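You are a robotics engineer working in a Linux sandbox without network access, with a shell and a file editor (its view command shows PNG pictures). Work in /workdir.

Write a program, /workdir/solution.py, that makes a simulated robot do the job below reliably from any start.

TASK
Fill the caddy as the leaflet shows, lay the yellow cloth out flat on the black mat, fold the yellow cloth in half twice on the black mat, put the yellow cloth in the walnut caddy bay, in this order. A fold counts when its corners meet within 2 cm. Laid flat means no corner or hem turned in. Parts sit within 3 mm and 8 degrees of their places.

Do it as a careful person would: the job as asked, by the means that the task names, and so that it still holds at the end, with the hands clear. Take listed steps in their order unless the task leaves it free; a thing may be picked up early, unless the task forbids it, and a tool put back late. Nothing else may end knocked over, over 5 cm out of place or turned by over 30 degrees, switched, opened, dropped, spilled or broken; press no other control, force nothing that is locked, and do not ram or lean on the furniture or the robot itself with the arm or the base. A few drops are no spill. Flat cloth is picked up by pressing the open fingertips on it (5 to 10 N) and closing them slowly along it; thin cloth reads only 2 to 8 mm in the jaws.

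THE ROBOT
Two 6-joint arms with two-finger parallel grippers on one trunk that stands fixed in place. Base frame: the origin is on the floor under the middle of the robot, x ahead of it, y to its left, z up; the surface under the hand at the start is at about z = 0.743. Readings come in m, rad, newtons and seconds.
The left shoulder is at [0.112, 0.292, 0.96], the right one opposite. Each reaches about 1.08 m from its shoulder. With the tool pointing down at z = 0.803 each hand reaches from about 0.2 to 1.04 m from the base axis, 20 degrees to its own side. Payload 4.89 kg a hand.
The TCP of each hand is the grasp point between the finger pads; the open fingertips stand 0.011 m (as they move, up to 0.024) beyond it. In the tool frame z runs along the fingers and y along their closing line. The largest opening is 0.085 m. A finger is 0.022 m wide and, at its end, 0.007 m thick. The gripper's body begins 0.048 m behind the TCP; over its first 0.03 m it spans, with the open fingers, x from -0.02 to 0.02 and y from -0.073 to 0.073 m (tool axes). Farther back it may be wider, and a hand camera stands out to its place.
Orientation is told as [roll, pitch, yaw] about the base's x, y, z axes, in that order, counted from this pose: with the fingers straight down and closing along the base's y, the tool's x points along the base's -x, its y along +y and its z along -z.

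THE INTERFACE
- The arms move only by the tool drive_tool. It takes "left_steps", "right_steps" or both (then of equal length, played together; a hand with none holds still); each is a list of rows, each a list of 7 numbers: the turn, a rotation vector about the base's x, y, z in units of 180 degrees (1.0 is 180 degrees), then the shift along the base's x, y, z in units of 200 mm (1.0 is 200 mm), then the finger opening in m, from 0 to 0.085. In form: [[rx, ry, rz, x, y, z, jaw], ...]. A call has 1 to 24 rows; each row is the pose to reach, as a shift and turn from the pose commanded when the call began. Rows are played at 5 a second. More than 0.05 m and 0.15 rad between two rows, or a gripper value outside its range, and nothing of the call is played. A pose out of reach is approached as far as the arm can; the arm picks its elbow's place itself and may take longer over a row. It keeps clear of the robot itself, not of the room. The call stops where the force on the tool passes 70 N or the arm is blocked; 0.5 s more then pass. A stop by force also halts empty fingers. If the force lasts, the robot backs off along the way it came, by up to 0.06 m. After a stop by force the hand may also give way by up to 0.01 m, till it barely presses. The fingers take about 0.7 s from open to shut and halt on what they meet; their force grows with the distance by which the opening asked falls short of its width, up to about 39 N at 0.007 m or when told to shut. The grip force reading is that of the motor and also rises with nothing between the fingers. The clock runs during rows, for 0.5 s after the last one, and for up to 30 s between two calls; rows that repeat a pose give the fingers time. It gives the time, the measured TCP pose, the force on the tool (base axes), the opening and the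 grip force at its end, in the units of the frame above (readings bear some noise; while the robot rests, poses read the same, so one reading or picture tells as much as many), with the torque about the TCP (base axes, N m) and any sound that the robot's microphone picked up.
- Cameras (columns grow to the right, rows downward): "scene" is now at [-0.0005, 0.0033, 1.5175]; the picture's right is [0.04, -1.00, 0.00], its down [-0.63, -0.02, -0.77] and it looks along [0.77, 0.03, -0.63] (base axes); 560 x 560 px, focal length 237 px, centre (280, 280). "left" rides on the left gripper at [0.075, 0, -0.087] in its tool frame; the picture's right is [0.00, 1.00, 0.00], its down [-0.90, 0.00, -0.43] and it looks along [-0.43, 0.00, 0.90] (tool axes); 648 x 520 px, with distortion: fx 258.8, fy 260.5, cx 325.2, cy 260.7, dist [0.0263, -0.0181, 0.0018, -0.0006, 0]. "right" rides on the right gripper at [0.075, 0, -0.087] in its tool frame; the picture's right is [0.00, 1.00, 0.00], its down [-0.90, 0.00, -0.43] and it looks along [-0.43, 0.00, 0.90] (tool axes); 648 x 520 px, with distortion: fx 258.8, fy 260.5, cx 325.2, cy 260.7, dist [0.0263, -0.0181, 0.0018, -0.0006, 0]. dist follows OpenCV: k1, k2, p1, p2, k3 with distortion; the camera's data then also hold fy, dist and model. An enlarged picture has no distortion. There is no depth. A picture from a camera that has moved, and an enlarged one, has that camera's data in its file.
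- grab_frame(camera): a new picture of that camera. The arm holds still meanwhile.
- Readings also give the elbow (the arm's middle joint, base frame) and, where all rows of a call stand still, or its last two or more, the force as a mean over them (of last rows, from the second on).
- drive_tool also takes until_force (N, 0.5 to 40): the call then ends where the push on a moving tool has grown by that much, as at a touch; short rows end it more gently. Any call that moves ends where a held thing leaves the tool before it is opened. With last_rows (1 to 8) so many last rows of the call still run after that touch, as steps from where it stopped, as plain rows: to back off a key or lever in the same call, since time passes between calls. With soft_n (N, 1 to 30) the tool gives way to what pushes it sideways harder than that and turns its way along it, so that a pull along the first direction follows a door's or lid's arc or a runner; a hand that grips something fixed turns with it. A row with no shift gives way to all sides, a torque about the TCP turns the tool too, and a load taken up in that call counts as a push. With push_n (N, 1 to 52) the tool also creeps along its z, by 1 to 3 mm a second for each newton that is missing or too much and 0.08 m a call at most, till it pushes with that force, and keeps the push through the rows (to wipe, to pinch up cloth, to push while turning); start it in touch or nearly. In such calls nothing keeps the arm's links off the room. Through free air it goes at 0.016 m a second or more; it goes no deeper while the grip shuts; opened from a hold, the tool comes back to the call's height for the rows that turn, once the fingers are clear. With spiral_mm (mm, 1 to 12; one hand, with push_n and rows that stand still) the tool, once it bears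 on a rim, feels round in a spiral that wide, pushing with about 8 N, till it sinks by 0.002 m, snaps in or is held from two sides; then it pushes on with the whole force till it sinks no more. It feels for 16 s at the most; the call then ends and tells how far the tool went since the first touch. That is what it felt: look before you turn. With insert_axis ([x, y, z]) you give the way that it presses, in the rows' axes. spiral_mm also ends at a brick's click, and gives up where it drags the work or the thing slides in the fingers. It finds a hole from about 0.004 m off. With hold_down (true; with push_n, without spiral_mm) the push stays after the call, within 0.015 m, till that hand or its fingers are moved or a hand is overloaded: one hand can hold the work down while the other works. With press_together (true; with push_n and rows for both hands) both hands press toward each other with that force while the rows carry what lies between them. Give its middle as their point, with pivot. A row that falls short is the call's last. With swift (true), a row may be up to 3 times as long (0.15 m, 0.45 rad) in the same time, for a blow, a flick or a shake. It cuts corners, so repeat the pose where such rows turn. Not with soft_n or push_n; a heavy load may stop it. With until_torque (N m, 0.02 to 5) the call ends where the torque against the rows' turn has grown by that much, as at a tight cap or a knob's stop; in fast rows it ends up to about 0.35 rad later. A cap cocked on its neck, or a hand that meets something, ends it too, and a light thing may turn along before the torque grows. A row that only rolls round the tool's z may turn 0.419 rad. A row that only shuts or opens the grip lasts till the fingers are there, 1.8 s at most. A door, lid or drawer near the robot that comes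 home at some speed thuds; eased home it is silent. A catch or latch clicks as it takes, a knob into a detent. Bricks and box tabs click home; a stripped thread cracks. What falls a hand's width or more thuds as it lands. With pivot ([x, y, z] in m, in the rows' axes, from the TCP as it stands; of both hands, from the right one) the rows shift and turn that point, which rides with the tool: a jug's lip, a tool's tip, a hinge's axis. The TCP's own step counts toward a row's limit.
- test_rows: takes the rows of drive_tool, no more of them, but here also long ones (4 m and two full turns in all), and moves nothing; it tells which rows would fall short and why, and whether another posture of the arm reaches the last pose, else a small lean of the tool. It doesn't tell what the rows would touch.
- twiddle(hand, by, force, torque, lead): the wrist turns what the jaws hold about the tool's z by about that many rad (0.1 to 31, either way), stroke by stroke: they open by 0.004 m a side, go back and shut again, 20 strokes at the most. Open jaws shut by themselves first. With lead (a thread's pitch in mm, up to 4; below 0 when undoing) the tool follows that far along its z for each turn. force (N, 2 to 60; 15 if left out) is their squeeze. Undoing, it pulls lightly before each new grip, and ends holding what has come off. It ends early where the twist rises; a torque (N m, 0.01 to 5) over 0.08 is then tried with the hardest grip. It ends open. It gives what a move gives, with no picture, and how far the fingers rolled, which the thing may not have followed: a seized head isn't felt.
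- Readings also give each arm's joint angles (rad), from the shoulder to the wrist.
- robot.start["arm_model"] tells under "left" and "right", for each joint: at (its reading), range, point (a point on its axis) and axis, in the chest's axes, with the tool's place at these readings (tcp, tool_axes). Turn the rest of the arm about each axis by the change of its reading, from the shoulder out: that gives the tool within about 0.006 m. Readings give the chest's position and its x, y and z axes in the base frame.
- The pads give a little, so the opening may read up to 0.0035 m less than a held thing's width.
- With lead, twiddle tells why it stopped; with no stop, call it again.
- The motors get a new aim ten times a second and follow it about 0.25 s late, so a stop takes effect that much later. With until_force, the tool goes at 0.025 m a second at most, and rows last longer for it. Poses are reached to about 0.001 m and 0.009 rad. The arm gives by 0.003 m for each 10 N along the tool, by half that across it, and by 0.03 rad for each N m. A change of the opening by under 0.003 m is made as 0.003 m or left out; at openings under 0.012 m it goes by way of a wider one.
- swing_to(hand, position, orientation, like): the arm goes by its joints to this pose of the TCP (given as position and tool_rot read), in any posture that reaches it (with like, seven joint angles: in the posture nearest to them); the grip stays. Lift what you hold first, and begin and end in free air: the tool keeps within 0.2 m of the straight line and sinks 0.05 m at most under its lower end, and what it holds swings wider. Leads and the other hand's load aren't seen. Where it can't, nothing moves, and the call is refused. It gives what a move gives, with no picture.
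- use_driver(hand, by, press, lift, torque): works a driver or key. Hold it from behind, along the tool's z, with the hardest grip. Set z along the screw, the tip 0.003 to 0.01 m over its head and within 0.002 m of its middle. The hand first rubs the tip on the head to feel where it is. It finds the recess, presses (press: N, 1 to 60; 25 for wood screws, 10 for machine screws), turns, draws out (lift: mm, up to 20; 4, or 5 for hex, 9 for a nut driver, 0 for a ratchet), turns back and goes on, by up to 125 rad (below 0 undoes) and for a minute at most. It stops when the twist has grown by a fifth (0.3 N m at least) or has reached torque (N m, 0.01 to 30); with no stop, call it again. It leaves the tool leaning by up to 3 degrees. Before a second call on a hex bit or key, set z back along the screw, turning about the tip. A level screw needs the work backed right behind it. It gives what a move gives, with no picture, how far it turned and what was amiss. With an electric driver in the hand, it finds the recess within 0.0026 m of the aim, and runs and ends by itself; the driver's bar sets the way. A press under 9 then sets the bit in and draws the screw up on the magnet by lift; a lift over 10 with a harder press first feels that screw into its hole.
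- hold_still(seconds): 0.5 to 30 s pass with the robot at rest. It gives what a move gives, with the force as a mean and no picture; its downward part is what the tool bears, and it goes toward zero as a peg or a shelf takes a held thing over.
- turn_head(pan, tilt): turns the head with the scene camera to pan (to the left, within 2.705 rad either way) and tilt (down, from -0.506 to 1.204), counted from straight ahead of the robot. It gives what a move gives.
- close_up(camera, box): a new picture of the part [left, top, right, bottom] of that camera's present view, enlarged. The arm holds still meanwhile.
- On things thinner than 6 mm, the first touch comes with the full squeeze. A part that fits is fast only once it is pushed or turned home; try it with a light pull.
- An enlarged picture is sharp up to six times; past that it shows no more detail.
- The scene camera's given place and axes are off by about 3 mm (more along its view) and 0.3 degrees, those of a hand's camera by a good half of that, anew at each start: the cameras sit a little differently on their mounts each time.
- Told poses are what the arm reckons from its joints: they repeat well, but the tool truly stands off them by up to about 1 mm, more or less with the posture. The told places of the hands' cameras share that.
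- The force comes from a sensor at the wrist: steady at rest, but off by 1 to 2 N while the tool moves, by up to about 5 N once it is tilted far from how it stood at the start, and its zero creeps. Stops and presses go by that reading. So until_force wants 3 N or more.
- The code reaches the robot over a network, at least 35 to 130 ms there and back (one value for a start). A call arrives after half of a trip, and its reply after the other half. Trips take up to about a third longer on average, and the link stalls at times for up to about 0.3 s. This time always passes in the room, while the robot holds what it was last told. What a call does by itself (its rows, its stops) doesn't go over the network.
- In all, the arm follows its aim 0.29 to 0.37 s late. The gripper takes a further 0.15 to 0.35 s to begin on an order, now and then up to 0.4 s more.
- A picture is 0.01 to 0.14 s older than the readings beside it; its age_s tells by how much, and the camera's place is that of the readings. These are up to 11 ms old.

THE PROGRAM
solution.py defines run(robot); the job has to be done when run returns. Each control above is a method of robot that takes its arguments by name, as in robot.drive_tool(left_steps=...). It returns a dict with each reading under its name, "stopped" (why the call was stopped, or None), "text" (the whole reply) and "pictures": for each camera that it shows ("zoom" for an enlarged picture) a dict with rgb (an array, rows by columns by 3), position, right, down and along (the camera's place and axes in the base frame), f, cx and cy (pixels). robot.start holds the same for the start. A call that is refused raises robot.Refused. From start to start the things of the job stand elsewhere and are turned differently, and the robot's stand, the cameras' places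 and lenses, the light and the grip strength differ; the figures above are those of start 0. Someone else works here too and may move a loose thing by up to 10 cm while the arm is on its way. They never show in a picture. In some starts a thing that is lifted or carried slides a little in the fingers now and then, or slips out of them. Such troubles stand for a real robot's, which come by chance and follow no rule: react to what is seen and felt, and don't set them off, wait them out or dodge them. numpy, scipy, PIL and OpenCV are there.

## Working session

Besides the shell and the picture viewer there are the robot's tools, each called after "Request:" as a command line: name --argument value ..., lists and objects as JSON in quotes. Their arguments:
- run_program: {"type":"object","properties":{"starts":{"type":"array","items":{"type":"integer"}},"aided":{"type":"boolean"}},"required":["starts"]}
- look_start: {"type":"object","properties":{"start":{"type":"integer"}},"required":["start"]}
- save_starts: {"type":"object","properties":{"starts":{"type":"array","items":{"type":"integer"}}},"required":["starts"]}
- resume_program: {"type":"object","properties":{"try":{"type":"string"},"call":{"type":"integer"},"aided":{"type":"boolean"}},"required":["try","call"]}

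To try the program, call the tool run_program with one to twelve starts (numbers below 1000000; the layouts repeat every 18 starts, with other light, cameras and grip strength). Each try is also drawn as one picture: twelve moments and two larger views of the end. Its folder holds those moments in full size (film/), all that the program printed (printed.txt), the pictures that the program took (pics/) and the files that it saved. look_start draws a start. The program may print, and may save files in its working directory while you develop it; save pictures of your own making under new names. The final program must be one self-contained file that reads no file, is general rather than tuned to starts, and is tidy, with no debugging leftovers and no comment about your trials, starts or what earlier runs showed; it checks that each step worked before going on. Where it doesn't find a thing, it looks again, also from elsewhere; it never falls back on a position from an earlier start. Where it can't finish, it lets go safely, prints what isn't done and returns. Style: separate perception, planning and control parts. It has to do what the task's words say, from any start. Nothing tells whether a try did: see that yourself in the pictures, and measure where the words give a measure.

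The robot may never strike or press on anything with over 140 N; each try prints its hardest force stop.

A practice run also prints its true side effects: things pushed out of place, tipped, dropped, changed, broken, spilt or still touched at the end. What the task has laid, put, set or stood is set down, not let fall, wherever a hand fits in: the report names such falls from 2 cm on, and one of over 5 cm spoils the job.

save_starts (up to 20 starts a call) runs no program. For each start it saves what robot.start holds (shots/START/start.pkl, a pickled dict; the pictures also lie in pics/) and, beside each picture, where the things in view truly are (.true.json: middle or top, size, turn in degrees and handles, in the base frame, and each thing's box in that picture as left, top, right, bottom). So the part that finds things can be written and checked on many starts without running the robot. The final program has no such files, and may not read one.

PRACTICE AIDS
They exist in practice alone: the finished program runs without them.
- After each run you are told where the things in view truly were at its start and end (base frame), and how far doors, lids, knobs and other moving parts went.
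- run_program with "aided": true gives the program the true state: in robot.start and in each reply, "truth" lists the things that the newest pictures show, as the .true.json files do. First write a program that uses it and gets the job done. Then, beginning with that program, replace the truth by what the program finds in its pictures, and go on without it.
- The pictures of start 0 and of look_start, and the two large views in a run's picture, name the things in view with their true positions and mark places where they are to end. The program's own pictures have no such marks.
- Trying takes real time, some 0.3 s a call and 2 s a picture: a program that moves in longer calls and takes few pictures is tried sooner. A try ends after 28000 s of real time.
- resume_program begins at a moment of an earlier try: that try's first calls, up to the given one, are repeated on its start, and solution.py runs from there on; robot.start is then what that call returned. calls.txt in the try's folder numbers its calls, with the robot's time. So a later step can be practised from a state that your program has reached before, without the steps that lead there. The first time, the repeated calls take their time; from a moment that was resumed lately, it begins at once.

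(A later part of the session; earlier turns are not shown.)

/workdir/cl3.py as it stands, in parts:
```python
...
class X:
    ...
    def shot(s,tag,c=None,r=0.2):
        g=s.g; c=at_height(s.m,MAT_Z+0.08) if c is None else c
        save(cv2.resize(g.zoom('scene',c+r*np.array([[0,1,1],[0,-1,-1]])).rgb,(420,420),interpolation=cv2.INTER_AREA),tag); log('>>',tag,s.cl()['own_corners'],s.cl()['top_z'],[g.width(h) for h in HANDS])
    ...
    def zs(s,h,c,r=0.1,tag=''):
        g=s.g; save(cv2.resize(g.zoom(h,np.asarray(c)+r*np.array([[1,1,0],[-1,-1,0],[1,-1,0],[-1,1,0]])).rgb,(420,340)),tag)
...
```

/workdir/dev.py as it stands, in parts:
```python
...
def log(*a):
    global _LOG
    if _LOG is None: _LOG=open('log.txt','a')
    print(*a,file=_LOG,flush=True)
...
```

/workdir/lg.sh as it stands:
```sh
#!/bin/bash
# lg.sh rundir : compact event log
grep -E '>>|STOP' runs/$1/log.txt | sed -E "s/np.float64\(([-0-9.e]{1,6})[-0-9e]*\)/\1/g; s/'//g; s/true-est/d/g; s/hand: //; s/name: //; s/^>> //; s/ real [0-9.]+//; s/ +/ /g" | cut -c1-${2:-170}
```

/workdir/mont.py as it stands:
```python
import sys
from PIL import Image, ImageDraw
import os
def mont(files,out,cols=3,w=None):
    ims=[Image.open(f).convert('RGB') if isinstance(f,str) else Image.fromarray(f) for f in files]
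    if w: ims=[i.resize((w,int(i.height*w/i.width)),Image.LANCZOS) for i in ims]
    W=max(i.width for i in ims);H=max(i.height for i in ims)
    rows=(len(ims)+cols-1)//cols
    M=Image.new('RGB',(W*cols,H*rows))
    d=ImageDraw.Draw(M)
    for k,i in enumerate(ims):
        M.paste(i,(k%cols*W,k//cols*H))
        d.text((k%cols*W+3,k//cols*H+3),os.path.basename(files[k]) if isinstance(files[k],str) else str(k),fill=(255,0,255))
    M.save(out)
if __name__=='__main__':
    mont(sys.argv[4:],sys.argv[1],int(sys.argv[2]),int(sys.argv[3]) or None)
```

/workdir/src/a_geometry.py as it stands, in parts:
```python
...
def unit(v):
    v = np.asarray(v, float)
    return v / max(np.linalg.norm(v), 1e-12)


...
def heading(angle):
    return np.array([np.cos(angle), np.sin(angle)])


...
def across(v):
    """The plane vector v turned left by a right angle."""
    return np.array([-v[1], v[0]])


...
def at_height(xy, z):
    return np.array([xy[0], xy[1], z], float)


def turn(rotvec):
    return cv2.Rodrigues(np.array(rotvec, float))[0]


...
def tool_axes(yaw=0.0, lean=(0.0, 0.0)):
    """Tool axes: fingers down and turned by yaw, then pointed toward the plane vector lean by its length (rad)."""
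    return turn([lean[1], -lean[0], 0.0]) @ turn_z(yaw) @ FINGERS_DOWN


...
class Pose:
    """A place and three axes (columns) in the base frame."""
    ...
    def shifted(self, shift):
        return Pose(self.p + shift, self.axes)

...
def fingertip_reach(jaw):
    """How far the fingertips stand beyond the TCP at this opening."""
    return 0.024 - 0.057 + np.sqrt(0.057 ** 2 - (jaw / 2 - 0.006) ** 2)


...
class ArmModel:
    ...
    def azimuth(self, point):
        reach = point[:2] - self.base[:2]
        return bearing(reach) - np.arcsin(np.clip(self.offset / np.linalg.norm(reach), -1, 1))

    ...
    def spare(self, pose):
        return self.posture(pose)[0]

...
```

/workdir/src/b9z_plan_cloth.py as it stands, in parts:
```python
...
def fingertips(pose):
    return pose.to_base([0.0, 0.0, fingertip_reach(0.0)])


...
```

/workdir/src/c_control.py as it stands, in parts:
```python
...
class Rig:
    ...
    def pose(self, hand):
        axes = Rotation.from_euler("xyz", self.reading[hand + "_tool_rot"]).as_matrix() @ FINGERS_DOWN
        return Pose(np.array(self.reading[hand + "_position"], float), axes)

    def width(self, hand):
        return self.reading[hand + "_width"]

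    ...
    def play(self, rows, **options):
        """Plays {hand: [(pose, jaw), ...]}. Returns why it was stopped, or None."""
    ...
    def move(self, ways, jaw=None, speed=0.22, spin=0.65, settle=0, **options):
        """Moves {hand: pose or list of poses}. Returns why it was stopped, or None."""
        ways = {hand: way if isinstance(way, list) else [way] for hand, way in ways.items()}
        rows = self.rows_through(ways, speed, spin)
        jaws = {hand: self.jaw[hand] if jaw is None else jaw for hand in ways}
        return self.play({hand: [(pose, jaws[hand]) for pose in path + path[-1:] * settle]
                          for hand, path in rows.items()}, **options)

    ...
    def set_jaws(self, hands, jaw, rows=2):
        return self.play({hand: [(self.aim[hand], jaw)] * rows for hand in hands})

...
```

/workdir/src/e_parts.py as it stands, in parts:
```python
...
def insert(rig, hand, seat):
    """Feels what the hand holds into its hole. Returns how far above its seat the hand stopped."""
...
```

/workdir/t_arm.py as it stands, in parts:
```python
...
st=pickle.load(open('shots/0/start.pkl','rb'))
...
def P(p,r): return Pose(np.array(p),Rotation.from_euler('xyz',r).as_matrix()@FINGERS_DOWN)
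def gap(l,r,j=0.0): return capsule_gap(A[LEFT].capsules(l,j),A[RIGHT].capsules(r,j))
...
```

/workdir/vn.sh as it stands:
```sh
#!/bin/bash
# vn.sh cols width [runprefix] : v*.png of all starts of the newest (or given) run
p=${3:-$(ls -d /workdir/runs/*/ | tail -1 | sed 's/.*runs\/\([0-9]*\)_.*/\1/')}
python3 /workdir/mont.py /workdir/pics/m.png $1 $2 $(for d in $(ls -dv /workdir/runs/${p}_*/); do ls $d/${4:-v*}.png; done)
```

Request:
resume_program --try "023_start3" --call 216 --aided true

```text
start 3: the program ran to its end; ended at 496 s after 29 calls; force stops 0; side effects: ck cloth is still touched; picture: runs/037_start3/film.png
truly, at the start (base frame, m): table oil bottle middle [0.788, 0.533, 0.784], turned 150.0 degrees; wood soap bottle middle [0.946, 0.446, 0.78], turned -131.0 degrees; touch up pen middle [0.834, 0.404, 0.792], turned -99.0 degrees; cork block middle [0.743, 0.326, 0.763], turned -26.0 degrees; wax tin middle [0.936, 0.218, 0.758], turned 126.0 degrees; wax applicator middle [0.638, 0.325, 0.765], turned 30.0 degrees; filler stick middle [0.923, 0.308, 0.766], turned 73.0 degrees; filler stick middle [0.839, 0.513, 0.766], turned 115.0 degrees; filler stick middle [0.658, 0.227, 0.766], turned 8.0 degrees; yellow cloth middle [0.555, 0.378, 0.766], its own corners [[0.503, 0.376, 0.741], [0.542, 0.266, 0.741], [0.495, 0.334, 0.753], [0.604, 0.476, 0.741]], 20% lying open; black mat top [0.662, 0.015, 0.743], turned -90.0 degrees; walnut caddy bay top [0.601, -0.305, 0.746], turned -90.0 degrees; pen holder middle [0.769, 0.415, 0.752], turned -99.0 degrees; walnut caddy middle [0.657, -0.305, 0.757], turned -90.0 degrees; leaflet middle [0.978, -0.08, 0.873], turned -87.0 degrees
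truly, at the end (base frame, m): cork block middle [0.491, 0.57, 0.763], turned 0.0 degrees; wax tin middle [0.936, 0.218, 0.758], turned 126.0 degrees; wax applicator middle [0.561, 0.57, 0.765], turned 0.0 degrees; filler stick middle [0.923, 0.308, 0.766], turned 73.0 degrees; filler stick middle [0.631, 0.57, 0.766], turned 0.0 degrees; yellow cloth middle [0.595, 0.04, 0.746], its own corners [[0.664, 0.186, 0.744], [0.662, -0.107, 0.746], [0.662, -0.109, 0.748], [0.661, 0.189, 0.744]], 49% lying open; black mat top [0.662, 0.015, 0.743], turned -90.0 degrees; walnut caddy middle [0.657, -0.305, 0.757], turned -90.0 degrees; pen holder middle [0.769, 0.415, 0.752], turned -99.0 degrees
```

```bash
cd /workdir; ./lg.sh 037_start3 230; ./vn.sh 5 320 037; tail -2 runs/037_start3/calls.txt | cut -c1-150
```

```text
flat [[0.53, 0.16, 0.748], [0.525, -0.122, 0.744], [0.819, -0.132, 0.744], [0.825, 0.163, 0.744]] 0.751 [0.0547, 0.0853]
grab [(left, 0.002, array([1.3, 0.3, 4.8])), (right, 0.002, array([0.5, 0.4, 4.9]))]
laid [[0.664, 0.186, 0.744], [0.662, -0.107, 0.746], [0.662, -0.109, 0.748], [0.661, 0.189, 0.744]] 0.765 [0.002, 0.002]
[array([0.5311, 0.1699, 0.759 ]), array([ 0.5311, -0.0906, 0.759 ])] [0.6611 0.0147]
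244 495.8 s drive_tool
245 495.8 s close_up
```

View /workdir/pics/m.png

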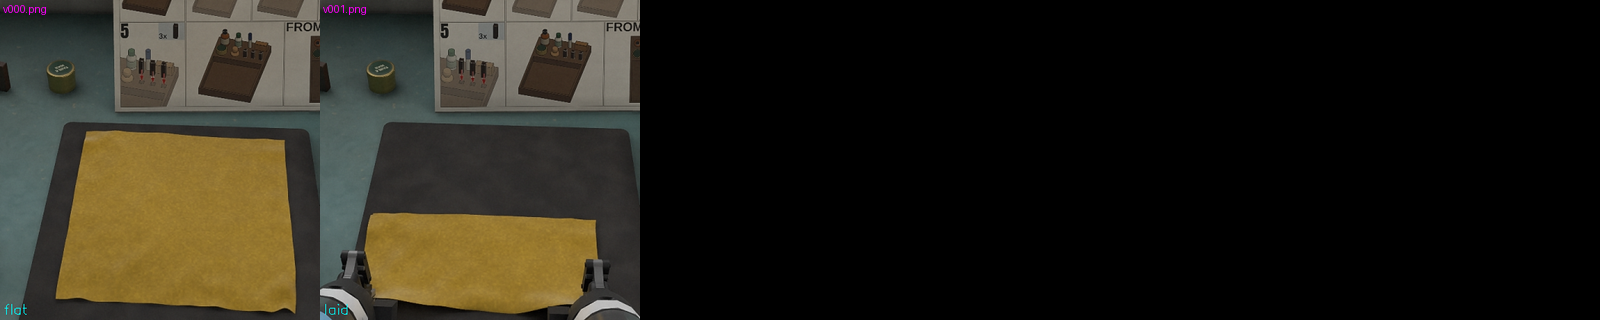

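```bash
cd /workdir; cat >> cl3.py <<'EOF'
def frame(d,L,yaw,fan=0.0):
    """fingers point along plane vector d by lean L; fan swings them to the left about the closing line"""
    ax=tool_axes(yaw,unit(d)*L); up=ax[:,1]*np.sign(ax[2,1]+1e-9) if L>0.01 else at_height(unit(d),0)
    return turn(up*fan)@ax
def tips_at(xy,z,ax,jaw=0.0):
    return Pose(at_height(xy,MAT_Z+z)-ax[:,2]*fingertip_reach(jaw),ax)
def lower_at(xy,z,ax,jaw):
    """front edge of the lower pad over xy, lowest point of that finger at height z"""
    sg=-np.sign(ax[2,1]); r=fingertip_reach(jaw); p=at_height(xy,0)-ax@[0,sg*jaw/2,r]
    p[2]=MAT_Z+z-min((ax@[a,sg*(jaw/2+0.007),r])[2] for a in (-0.011,0.011)); return Pose(p,ax)
EOF
cat > solution.py <<'EOF'
import sys,os
sys.path.insert(0,'/workdir')
from cl3 import *
def run(robot):
    x=X(robot); g=x.g; m=x.m; n=np.array([1.0,0]); e=across(n); H=np.pi/2
    tl,tr=(fingertips(g.aim[h])[:2] for h in HANDS)
    mv=lambda *a,**k:(lambda r:r and log('>> STOP',r))(g.move(*a,**k))
    g.set_jaws([RIGHT],0.02,3)
    FA=frame(n,0.8,H,0.3); d=0.06
    mv({RIGHT:[g.aim[RIGHT].shifted(np.array([-0.04,0,0.008]))],LEFT:[tips_at(tl+n*0.002,0.03,frame(n,0.8,-H,-0.3))]},speed=0.1)
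    a=tl-e*d; g.jaw[RIGHT]=0.03
    log('>> gap',g.gap({RIGHT:(lower_at(a,0.001,FA,0.03),0.03)}))
    mv({RIGHT:[lower_at(a-n*0.045,0.004,FA,0.03)]},speed=0.15,settle=1); cc=at_height(a,MAT_Z+0.02); x.zs(RIGHT,cc,0.05,'ready')
    mv({RIGHT:[lower_at(a-n*0.003,0.001,FA,0.03)]},speed=0.06,settle=1); x.zs(RIGHT,cc,0.05,'in')
    p0=g.aim[RIGHT]; p1=tips_at(a+n*0.004,0.02,FA)
    g.play({RIGHT:[(Pose(p0.p+(p1.p-p0.p)*t,FA),0.03*(1-t)) for t in (0.25,0.5,0.75,1,1,1)]}); x.zs(RIGHT,cc,0.05,'shut'); log('>> w',g.width(RIGHT))
    g.set_jaws([LEFT],0.02,3)
    c=tl+n*0.132+e*0.017; L=0.9; jb=0.025; FB=frame(-e,L,np.pi); enter=c-n*0.10
    mv({LEFT:g.aim[LEFT].shifted(-g.aim[LEFT].axes[:,2]*0.045)},speed=0.1)
    g.jaw[LEFT]=jb
    mv({LEFT:[g.aim[LEFT].shifted(np.array([0,0.06,0.05])),lower_at(enter+e*0.035,0.03,FB,jb),lower_at(enter+e*0.025,0.002,FB,jb)],RIGHT:[g.aim[RIGHT]]*2+[tips_at(a+n*0.010,0.05,FA)]},settle=1)
    cc=at_height(c-n*0.07-e*0.01,MAT_Z+0.02); x.zs(LEFT,cc,0.06,'ready'); x.shot('ready',cc,0.12)
    mv({LEFT:lower_at(enter-e*0.025,0.001,FB,jb)},speed=0.06,settle=1); x.zs(LEFT,cc,0.06,'in')
    b=c-n*0.017-e*0.02
    mv({LEFT:lower_at(b,0.001,FB,jb)},speed=0.05,settle=1); cc=at_height(b,MAT_Z+0.02); x.zs(LEFT,cc,0.05,'traced'); x.shot('traced',cc,0.12)
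    p0=g.aim[LEFT]; p1=tips_at(b-e*0.004,0.016,FB)
    g.play({LEFT:[(Pose(p0.p+(p1.p-p0.p)*t,FB),jb*(1-t)) for t in (0.25,0.5,0.75,1,1,1)]}); x.zs(LEFT,cc,0.05,'shut'); x.shot('shut',cc,0.12)
EOF
```

```text
(no output)
```

Request:
resume_program --try "037_start3" --call 245 --aided true

```text
start 3: the program crashed; ended at 515 s after 23 calls; force stops 0; side effects: none; picture: runs/038_start3/film.png
truly, at the start (base frame, m): table oil bottle middle [0.788, 0.533, 0.784], turned 150.0 degrees; wood soap bottle middle [0.946, 0.446, 0.78], turned -131.0 degrees; touch up pen middle [0.834, 0.404, 0.792], turned -99.0 degrees; cork block middle [0.743, 0.326, 0.763], turned -26.0 degrees; wax tin middle [0.936, 0.218, 0.758], turned 126.0 degrees; wax applicator middle [0.638, 0.325, 0.765], turned 30.0 degrees; filler stick middle [0.923, 0.308, 0.766], turned 73.0 degrees; filler stick middle [0.839, 0.513, 0.766], turned 115.0 degrees; filler stick middle [0.658, 0.227, 0.766], turned 8.0 degrees; yellow cloth middle [0.555, 0.378, 0.766], its own corners [[0.503, 0.376, 0.741], [0.542, 0.266, 0.741], [0.495, 0.334, 0.753], [0.604, 0.476, 0.741]], 20% lying open; black mat top [0.662, 0.015, 0.743], turned -90.0 degrees; walnut caddy bay top [0.601, -0.305, 0.746], turned -90.0 degrees; pen holder middle [0.769, 0.415, 0.752], turned -99.0 degrees; walnut caddy middle [0.657, -0.305, 0.757], turned -90.0 degrees; leaflet middle [0.978, -0.08, 0.873], turned -87.0 degrees
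truly, at the end (base frame, m): table oil bottle middle [0.788, 0.533, 0.784], turned 150.0 degrees; wood soap bottle middle [0.946, 0.446, 0.78], turned -131.0 degrees; touch up pen middle [0.834, 0.404, 0.792], turned -99.0 degrees; wax tin middle [0.936, 0.218, 0.758], turned 126.0 degrees; filler stick middle [0.923, 0.308, 0.766], turned 73.0 degrees; filler stick middle [0.658, 0.227, 0.766], turned 8.0 degrees; yellow cloth middle [0.64, -0.03, 0.753], its own corners [[0.561, 0.016, 0.748], [0.659, -0.114, 0.75], [0.649, -0.141, 0.744], [0.795, 0.033, 0.744]], 43% lying open; black mat top [0.662, 0.015, 0.743], turned -90.0 degrees; pen holder middle [0.769, 0.415, 0.752], turned -99.0 degrees; walnut caddy middle [0.657, -0.305, 0.757], turned -90.0 degrees; leaflet middle [0.978, -0.08, 0.873], turned -87.0 degrees
Traceback (most recent call last):
  File "solution.py", line 27, in run
    g.play({LEFT:[(Pose(p0.p+(p1.p-p0.p)*t,FB),jb*(1-t)) for t in (0.25,0.5,0.75,1,1,1)]}); x.zs(LEFT,cc,0.05,'shut'); x.shot('shut',cc,0.12)
    ~~~~~~^^^^^^^^^^^^^^^^^^^^^^^^^^^^^^^^^^^^^^^^^^^^^^^^^^^^^^^^^^^^^^^^^^^^^^^^^^^^^^^^
  File "/workdir/src/c_control.py", line 47, in play
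    self.reading = self.robot.drive_tool(**steps, **options)
                   ~~~~~~~~~~~~~~~~~~~~~^^^^^^^^^^^^^^^^^^^^
  File "/workdir/dev.py", line 29, in f
    t=time.time(); r=getattr(s.r,name)(**kw); s.n+=1; s.note(r)
                     ~~~~~~~~~~~~~~~~~^^^^^^
Refused: row 1 steps farther than a row can; nothing moved
```

```bash
cd /workdir; ./lg.sh 038_start3 230; ./vn.sh 5 320 038; tail -1 runs/038_start3/calls.txt | cut -c1-150
```

```text
gap 0.009105164430851222
w 0.0
STOP the arm fell short
ready [[0.561, 0.016, 0.748], [0.659, -0.114, 0.75], [0.649, -0.141, 0.744], [0.795, 0.033, 0.744]] 0.78 [0.0248, 0.0]
STOP the arm fell short
STOP the arm fell short
traced [[0.561, 0.016, 0.748], [0.659, -0.114, 0.75], [0.649, -0.141, 0.744], [0.795, 0.033, 0.744]] 0.78 [0.0248, 0.0]
267 514.3 s close_up
```

View /workdir/pics/m.png

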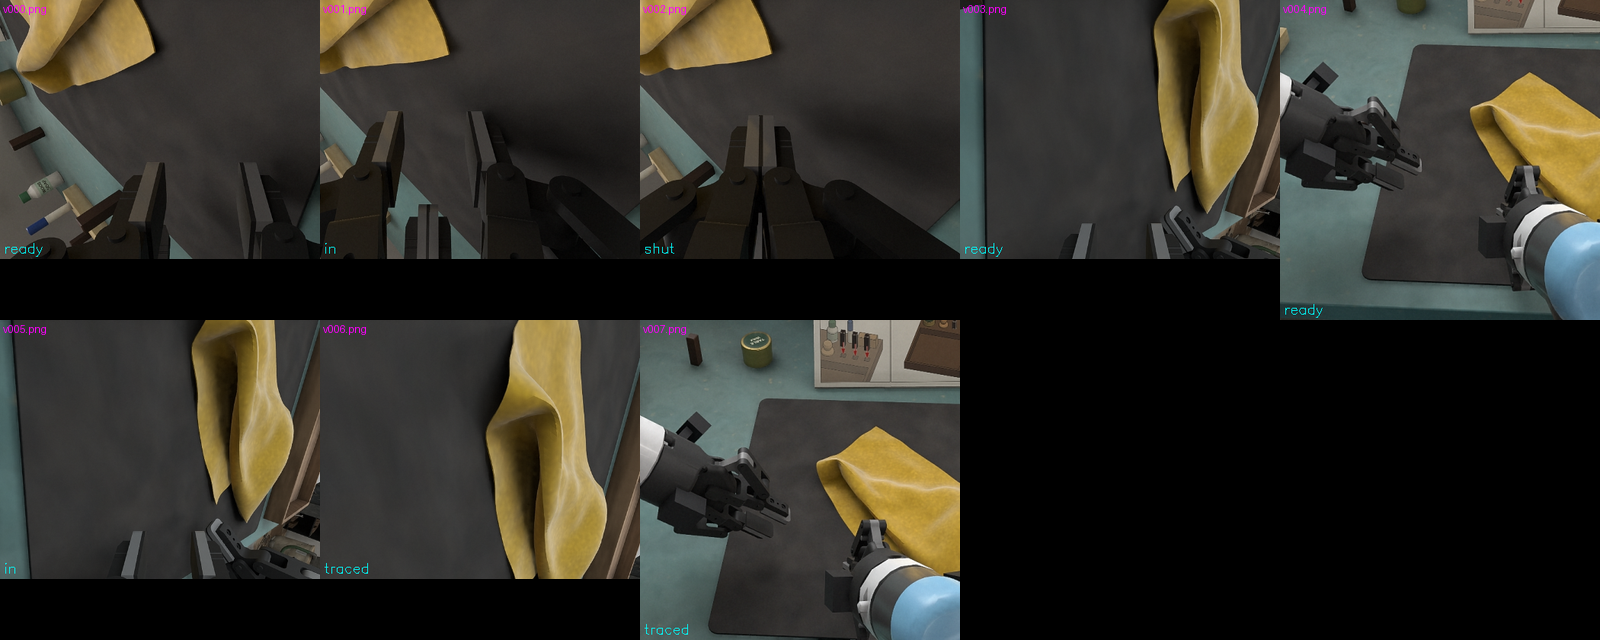

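```bash
cd /workdir; sed -E 's/ real [0-9.]+//' runs/038_start3/log.txt | grep -v close_up | cut -c1-330 | head -24; python3 mont.py pics/m.png 6 260 $(ls runs/038_start3/film/* | head -12)
```

```text
#1 drive_tool t=496.7 {} | right n=3 [0.5128, -0.0907, 0.7724] [-0.801, -0.002, 1.572] w=0.02 g=0.0 F=[-0.8, 0.6, 0.7]
#2 drive_tool t=498.3 {} | left n=4 [0.5332, 0.1163, 0.7884] [0.827, -0.204, -1.786] w=0.0 g=26.9 F=[-0.3, 0.6, 0.5] | right n=4 [0.4734, -0.091, 0.7809] [-0.801, -0.002, 1.572] w=0.02 g=0.2 F=[-0.9, 0.6, 1.3]
>> gap 0.009105164430851222
#3 drive_tool t=500.1 {} | right n=6 [0.4977, 0.0435, 0.7804] [-0.82, -0.204, 1.796] w=0.03 g=0.1 F=[-2.2, 0.3, 0.3]
#5 drive_tool t=502.0 {} | right n=5 [0.5401, 0.0431, 0.7775] [-0.82, -0.204, 1.796] w=0.03 g=0.0 F=[-2.0, 0.4, 0.4]
#7 drive_tool t=504.9 {} | right n=6 [0.5366, 0.0427, 0.7787] [-0.82, -0.204, 1.796] w=0.0 g=28.5 F=[-1.8, 0.4, 0.6]
>> w 0.0
#9 drive_tool t=506.9 {} | left n=3 [0.5331, 0.1164, 0.7885] [0.825, -0.203, -1.789] w=0.02 g=0.0 F=[-0.1, 0.4, 0.3]
#10 drive_tool t=508.2 {} | left n=3 [0.5023, 0.13, 0.819] [0.827, -0.202, -1.789] w=0.02 g=0.0 F=[0.8, 0.3, -0.2]
#11 drive_tool t=511.3 {} | left n=15 [0.5697, 0.1731, 0.8122] [0.831, -0.047, -2.951] w=0.0248 g=0.1 F=[0.3, 1.0, 0.1] | right n=15 [0.5359, 0.0431, 0.7788] [-0.82, -0.204, 1.796] w=0.0 g=28.7 F=[-2.1, 0.5, 0.1]
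>> STOP the arm fell short
>> ready [[0.561, 0.016, 0.748], [0.659, -0.114, 0.75], [0.649, -0.141, 0.744], [0.795, 0.033, 0.744]] 0.78 [0.0248, 0.0]
#14 drive_tool t=512.7 {} | left n=7 [0.5712, 0.1613, 0.8055] [0.838, -0.042, -2.977] w=0.0248 g=0.0 F=[0.0, 1.0, 0.2]
>> STOP the arm fell short
#16 drive_tool t=514.1 {} | left n=12 [0.5883, 0.1517, 0.7997] [0.849, -0.032, -2.999] w=0.0248 g=0.1 F=[-0.1, 1.1, 0.6]
>> STOP the arm fell short
>> traced [[0.561, 0.016, 0.748], [0.659, -0.114, 0.75], [0.649, -0.141, 0.744], [0.795, 0.033, 0.744]] 0.78 [0.0248, 0.0]
```

View /workdir/pics/m.png

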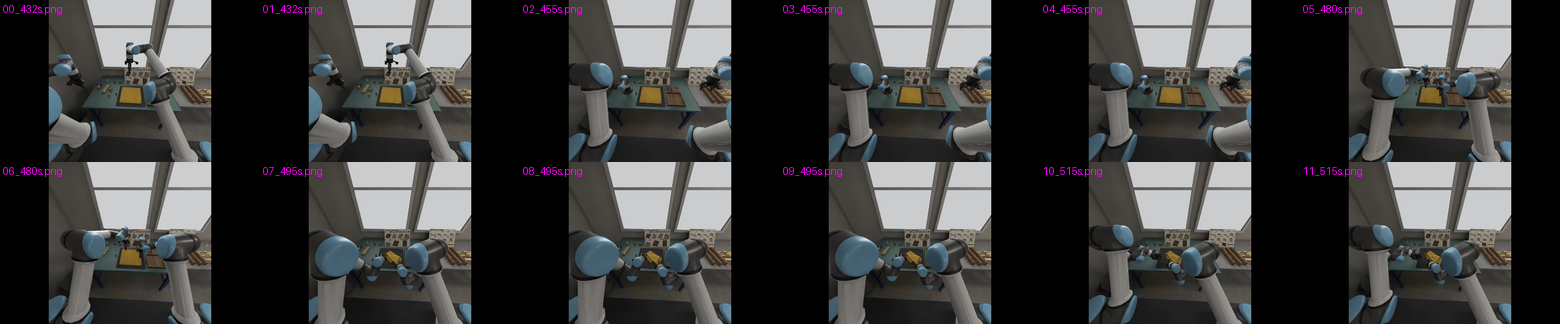

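```bash
cd /workdir; paste <(sed -n 212,250p runs/037_start3/calls.txt | cut -c1-60) <(sed -n 212,250p runs/038_start3/calls.txt | cut -c1-60) | head -45; head -3 runs/038_start3/calls.txt | cut -c1-200; sed -E 's/ real [0-9.]+//' runs/037_start3/log.txt | grep -v close_up | cut -c1-150 | head -12; ls runs/037_start3/film
```

```text
212 427.4 s drive_tool	212 427.4 s drive_tool
213 430.1 s drive_tool	213 430.1 s drive_tool
214 430.1 s close_up	214 430.1 s close_up
215 432.1 s drive_tool	215 432.1 s drive_tool
216 432.2 s close_up	216 432.2 s close_up
217 433.3 s hold_still	217 433.3 s hold_still
218 433.3 s grab_frame	218 433.3 s grab_frame
219 433.4 s grab_frame	219 433.4 s grab_frame
220 433.4 s grab_frame	220 433.4 s grab_frame
221 437.1 s drive_tool	221 437.1 s drive_tool
222 437.1 s grab_frame	222 437.1 s grab_frame
223 441.2 s drive_tool	223 441.2 s drive_tool
224 443.5 s drive_tool	224 443.5 s drive_tool
225 447.0 s drive_tool	225 447.0 s drive_tool
226 449.1 s drive_tool	226 449.1 s drive_tool
227 450.4 s drive_tool	227 450.4 s drive_tool
228 453.2 s drive_tool	228 453.2 s drive_tool
229 455.1 s drive_tool	229 455.1 s drive_tool
230 458.2 s drive_tool	230 457.2 s drive_tool
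231 460.1 s drive_tool	231 459.3 s drive_tool
232 461.4 s drive_tool	232 460.6 s drive_tool
233 464.6 s drive_tool	233 463.9 s drive_tool
234 466.9 s drive_tool	234 466.1 s drive_tool
235 470.6 s drive_tool	235 469.6 s drive_tool
236 472.6 s drive_tool	236 471.7 s drive_tool
237 473.9 s drive_tool	237 473.0 s drive_tool
238 475.9 s drive_tool	238 474.9 s drive_tool
239 476.0 s close_up	239 474.9 s close_up
240 480.8 s drive_tool	240 479.7 s drive_tool
241 486.7 s drive_tool	241 484.4 s drive_tool
242 489.6 s drive_tool	242 487.3 s drive_tool
243 491.7 s drive_tool	243 489.4 s drive_tool
244 495.8 s drive_tool	244 493.5 s drive_tool
245 495.8 s close_up	245 493.5 s close_up
	246 494.6 s hold_still
	247 494.6 s grab_frame
	248 494.7 s grab_frame
	249 494.8 s grab_frame
	250 496.7 s drive_tool
1 2.8 s drive_tool
2 2.9 s close_up
3 6.5 s close_up
#1 drive_tool t=437.1 {} | right n=14 [0.4792, -0.5, 1.0597] [0.007, -0.002, 0.002] w=0.0853 g=0.0 F=[0.2, 0.3, -0.4]
#2 grab_frame t=None {'camera': 'scene'}
#3 drive_tool t=441.2 {} | left n=13 [0.743, 0.3263, 0.7746] [0.003, 0.0, -0.456] w=0.0556 g=0.1 F=[0.3, 0.1, 0.0]
#4 drive_tool t=443.5 {} | left n=4 [0.743, 0.3265, 0.7747] [0.003, 0.0, -0.456] w=0.022 g=36.9 F=[0.2, 0.1, 0.1]
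#5 drive_tool t=447.0 {} | left n=14 [0.4901, 0.5698, 0.7764] [0.004, 0.0, -0.002] w=0.022 g=36.5 F=[0.6, -0.7, 0.5]
#6 drive_tool t=449.1 {} | left n=4 [0.4911, 0.5698, 0.7763] [0.004, -0.002, -0.002] w=0.0547 g=0.0 F=[0.6, -0.2, 0.2]
#7 drive_tool t=450.4 {} | left n=3 [0.4912, 0.5702, 0.8998] [0.004, -0.002, -0.002] w=0.0547 g=0.0 F=[0.0, 0.3, -0.3]
#8 drive_tool t=453.2 {} | left n=11 [0.6378, 0.3244, 0.7777] [0.003, 0.002, 0.519] w=0.0547 g=0.0 F=[-0.2, -0.2, 0.6]
#9 drive_tool t=455.1 {} | left n=4 [0.6377, 0.3249, 0.7771] [0.003, 0.002, 0.519] w=0.0349 g=37.0 F=[0.2, 0.2, 1.1]
#10 drive_tool t=458.2 {} | left n=12 [0.5607, 0.5706, 0.7783] [0.0, -0.002, -0.004] w=0.0349 g=37.1 F=[-0.3, 0.7, 0.0]
#11 drive_tool t=460.1 {} | left n=4 [0.5608, 0.5704, 0.7781] [0.0, -0.002, -0.004] w=0.0552 g=0.0 F=[0.0, 0.4, 0.0]
#12 drive_tool t=461.4 {} | left n=3 [0.5608, 0.5705, 0.9] [0.0, -0.002, -0.004] w=0.0552 g=0.0 F=[0.0, 0.3, -0.1]
00_432s.png
01_432s.png
02_433s.png
03_433s.png
04_437s.png
05_437s.png
06_461s.png
07_461s.png
08_487s.png
09_487s.png
10_496s.png
11_496s.png
```

```bash
cd /workdir; python3 - <<'EOF'
import pickle,numpy as np
np.set_printoptions(precision=3,suppress=True,linewidth=200)
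s=pickle.load(open('shots/3/start.pkl','rb'))
for h in ('left','right'):
    m=s['arm_model'][h]
    for k in m: print(h,k,np.array(m[k]).round(3).tolist())
EOF
cat t_arm.py | head -50
```

```text
left at [-0.333, 0.214, 0.0, 1.615, 1.829, 1.57, -0.333]
left range [[-2.967, 2.967], [-1.658, 1.955], [0.0, 0.0], [0.035, 2.862], [-1.152, 4.765], [-2.967, 2.967], [-3.054, 3.054]]
left point [[0.06, 0.42, 0.0], [0.105, 0.29, 0.0], [0.105, 0.29, 0.0], [0.148, 0.443, 0.415], [0.506, 0.567, 0.315], [0.547, 0.446, 0.315], [0.642, 0.479, 0.215]]
left axis [[0.0, 0.0, -1.0], [-0.326, 0.945, 0.0], [0.0, 0.0, 0.0], [-0.326, 0.945, 0.0], [0.326, -0.945, 0.0], [0.945, 0.326, 0.0], [-0.0, 0.001, 1.0]]
from dev import *
st=pickle.load(open('shots/0/start.pkl','rb'))
ch=np.array(st['chest position']); A={h:ArmModel(st['arm_model'][h],ch) for h in HANDS}
def P(p,r): return Pose(np.array(p),Rotation.from_euler('xyz',r).as_matrix()@FINGERS_DOWN)
def gap(l,r,j=0.0): return capsule_gap(A[LEFT].capsules(l,j),A[RIGHT].capsules(r,j))
if __name__=='__main__':
    print(A[LEFT].capsules(P(st['left_position'],[0,0,0]),0.085)[:4])
    print(gap(P([0.7717, 0.028, 0.9213],[0.036, 0.227, -0.818]),P([0.6888, -0.0888, 0.9514],[0.087, 0.255, 2.572])))
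    print(gap(P([0.7956, 0.1387, 0.8854],[-0.007, -0.002, -0.82]),P([0.7782, 0.0225, 0.897],[0.01, 0.017, 0.386]),0.04))
    for d in (0.095,0.11,0.13): print(d,[round(gap(Pose(np.array([x,d/2,0.8]),tool_axes(-np.pi/2)),Pose(np.array([x,-d/2,0.8]),tool_axes(np.pi/2))),3) for x in (0.4,0.6,0.9)])
    for d in (0.09,0.11,0.13):
      for t in (0,0.15,0.25,0.35):
        print(d,t,[round(gap(Pose(np.array([x+d/2,y,0.8]),tool_axes(np.pi,(-t,0))),Pose(np.array([x-d/2,y,0.8]),tool_axes(0,(t,0)))),3) for x in (0.42,0.72) for y in (-0.15,0,0.15)])Traceback (most recent call last):
  File "<stdin>", line 6, in <module>
numpy._core._exceptions._UFuncOutputCastingError: Cannot cast ufunc 'multiply' output from dtype('float64') to dtype('bool') with casting rule 'same_kind'
```

```bash
cd /workdir; cat > t_j.py <<'EOF'
from t_arm import *
def roll(arm,pose):
    centre=pose.p-arm.hand*pose.axes[:,2]; az=arm.azimuth(centre); nrm=at_height(heading(az+np.pi/2),0)
    link=unit(np.cross(pose.axes[:,2],nrm)); return az,np.arctan2(pose.axes[:,1]@link,-pose.axes[:,0]@link),np.arccos(pose.axes[:,2]@nrm),link
for p,r in (([0.5697,0.1731,0.8122],[0.831,-0.047,-2.951]),([0.5712,0.1613,0.8055],[0.838,-0.042,-2.977]),([0.5883,0.1517,0.7997],[0.849,-0.032,-2.999]),([0.5023,0.13,0.819],[0.827,-0.202,-1.789]),(st['left_position'],[0,0,0])):
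    print(roll(A[LEFT],P(p,r)),A[LEFT].spare(P(p,r)),P(p,r).axes[:,2])
print(gap(P([0.5883,0.1517,0.7997],[0.849,-0.032,-2.999]),P([0.5359,0.0431,0.7788],[-0.82,-0.204,1.796])))
EOF
python3 t_j.py; grep -o "fell short[^']*" runs/038_start3/log.txt | head -3
```

```text
(np.float64(0.13450177439263875), np.float64(3.0583450168114266), np.float64(2.40270762316805), array([0.9909, 0.1341, 0.0145])) -1.0 [ 0.1088 -0.7312 -0.6734]
(np.float64(0.11180141190424289), np.float64(3.062641848322574), np.float64(2.4094641404079065), array([0.9936, 0.1116, 0.0167])) -1.0 [ 0.0941 -0.7379 -0.6684]
(np.float64(0.09221838019885437), np.float64(3.0653354543112026), np.float64(2.4199662796444494), array([0.9954, 0.0921, 0.0253])) -1.0 [ 0.0857 -0.746  -0.6604]
(np.float64(-0.28154180811333934), np.float64(1.3786542882512554), np.float64(1.6599054587382351), array([ 0.6397, -0.185 ,  0.746 ])) 0.10488912659484237 [ 0.689  -0.2919 -0.6633]
(np.float64(0.3889888342696413), np.float64(0.3889888342696412), np.float64(1.5707963267948966), array([0.9253, 0.3793, 0.    ])) 0.29425123599414993 [ 0.  0. -1.]
0.07266459317340533
fell short
fell short
fell short
```

```bash
cd /workdir; ls; wc -l src/*.py cl3.py dev.py; cat solution.py
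```

```text
__pycache__
cl0.py
cl1.py
cl2.py
cl3.py
colstat.py
dev.py
last.sh
lg.sh
lib0.py
mont.py
pics
runs
shots
solution.py
src
start0
t_arm.py
t_cal.py
t_cal2.py
t_col.py
t_find.py
t_find2.py
t_hand.py
t_j.py
t_learn.py
t_p.py
t_plan.py
t_rel.py
t_rng.py
t_sc.py
t_st.py
t_sv.py
t_tab.py
t_w.py
t_x.py
t_z.py
tab.py
vn.sh
vv.sh
   331 src/a_geometry.py
   105 src/b1_kit.py
   259 src/b2_see.py
   397 src/b3_parts.py
   136 src/b4_cloth.py
   223 src/b9_plan_parts.py
   151 src/b9z_plan_cloth.py
   130 src/c_control.py
   100 src/d_survey.py
   215 src/e_parts.py
   152 src/f_cloth.py
   141 cl3.py
   122 dev.py
  2462 total
import sys,os
sys.path.insert(0,'/workdir')
from cl3 import *
def run(robot):
    x=X(robot); g=x.g; m=x.m; n=np.array([1.0,0]); e=across(n); H=np.pi/2
    tl,tr=(fingertips(g.aim[h])[:2] for h in HANDS)
    mv=lambda *a,**k:(lambda r:r and log('>> STOP',r))(g.move(*a,**k))
    g.set_jaws([RIGHT],0.02,3)
    FA=frame(n,0.8,H,0.3); d=0.06
    mv({RIGHT:[g.aim[RIGHT].shifted(np.array([-0.04,0,0.008]))],LEFT:[tips_at(tl+n*0.002,0.03,frame(n,0.8,-H,-0.3))]},speed=0.1)
    a=tl-e*d; g.jaw[RIGHT]=0.03
    log('>> gap',g.gap({RIGHT:(lower_at(a,0.001,FA,0.03),0.03)}))
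    mv({RIGHT:[lower_at(a-n*0.045,0.004,FA,0.03)]},speed=0.15,settle=1); cc=at_height(a,MAT_Z+0.02); x.zs(RIGHT,cc,0.05,'ready')
    mv({RIGHT:[lower_at(a-n*0.003,0.001,FA,0.03)]},speed=0.06,settle=1); x.zs(RIGHT,cc,0.05,'in')
    p0=g.aim[RIGHT]; p1=tips_at(a+n*0.004,0.02,FA)
    g.play({RIGHT:[(Pose(p0.p+(p1.p-p0.p)*t,FA),0.03*(1-t)) for t in (0.25,0.5,0.75,1,1,1)]}); x.zs(RIGHT,cc,0.05,'shut'); log('>> w',g.width(RIGHT))
    g.set_jaws([LEFT],0.02,3)
    c=tl+n*0.132+e*0.017; L=0.9; jb=0.025; FB=frame(-e,L,np.pi); enter=c-n*0.10
    mv({LEFT:g.aim[LEFT].shifted(-g.aim[LEFT].axes[:,2]*0.045)},speed=0.1)
    g.jaw[LEFT]=jb
    mv({LEFT:[g.aim[LEFT].shifted(np.array([0,0.06,0.05])),lower_at(enter+e*0.035,0.03,FB,jb),lower_at(enter+e*0.025,0.002,FB,jb)],RIGHT:[g.aim[RIGHT]]*2+[tips_at(a+n*0.010,0.05,FA)]},settle=1)
    cc=at_height(c-n*0.07-e*0.01,MAT_Z+0.02); x.zs(LEFT,cc,0.06,'ready'); x.shot('ready',cc,0.12)
    mv({LEFT:lower_at(enter-e*0.025,0.001,FB,jb)},speed=0.06,settle=1); x.zs(LEFT,cc,0.06,'in')
    b=c-n*0.017-e*0.02
    mv({LEFT:lower_at(b,0.001,FB,jb)},speed=0.05,settle=1); cc=at_height(b,MAT_Z+0.02); x.zs(LEFT,cc,0.05,'traced'); x.shot('traced',cc,0.12)
    p0=g.aim[LEFT]; p1=tips_at(b-e*0.004,0.016,FB)
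    g.play({LEFT:[(Pose(p0.p+(p1.p-p0.p)*t,FB),jb*(1-t)) for t in (0.25,0.5,0.75,1,1,1)]}); x.zs(LEFT,cc,0.05,'shut'); x.shot('shut',cc,0.12)
```

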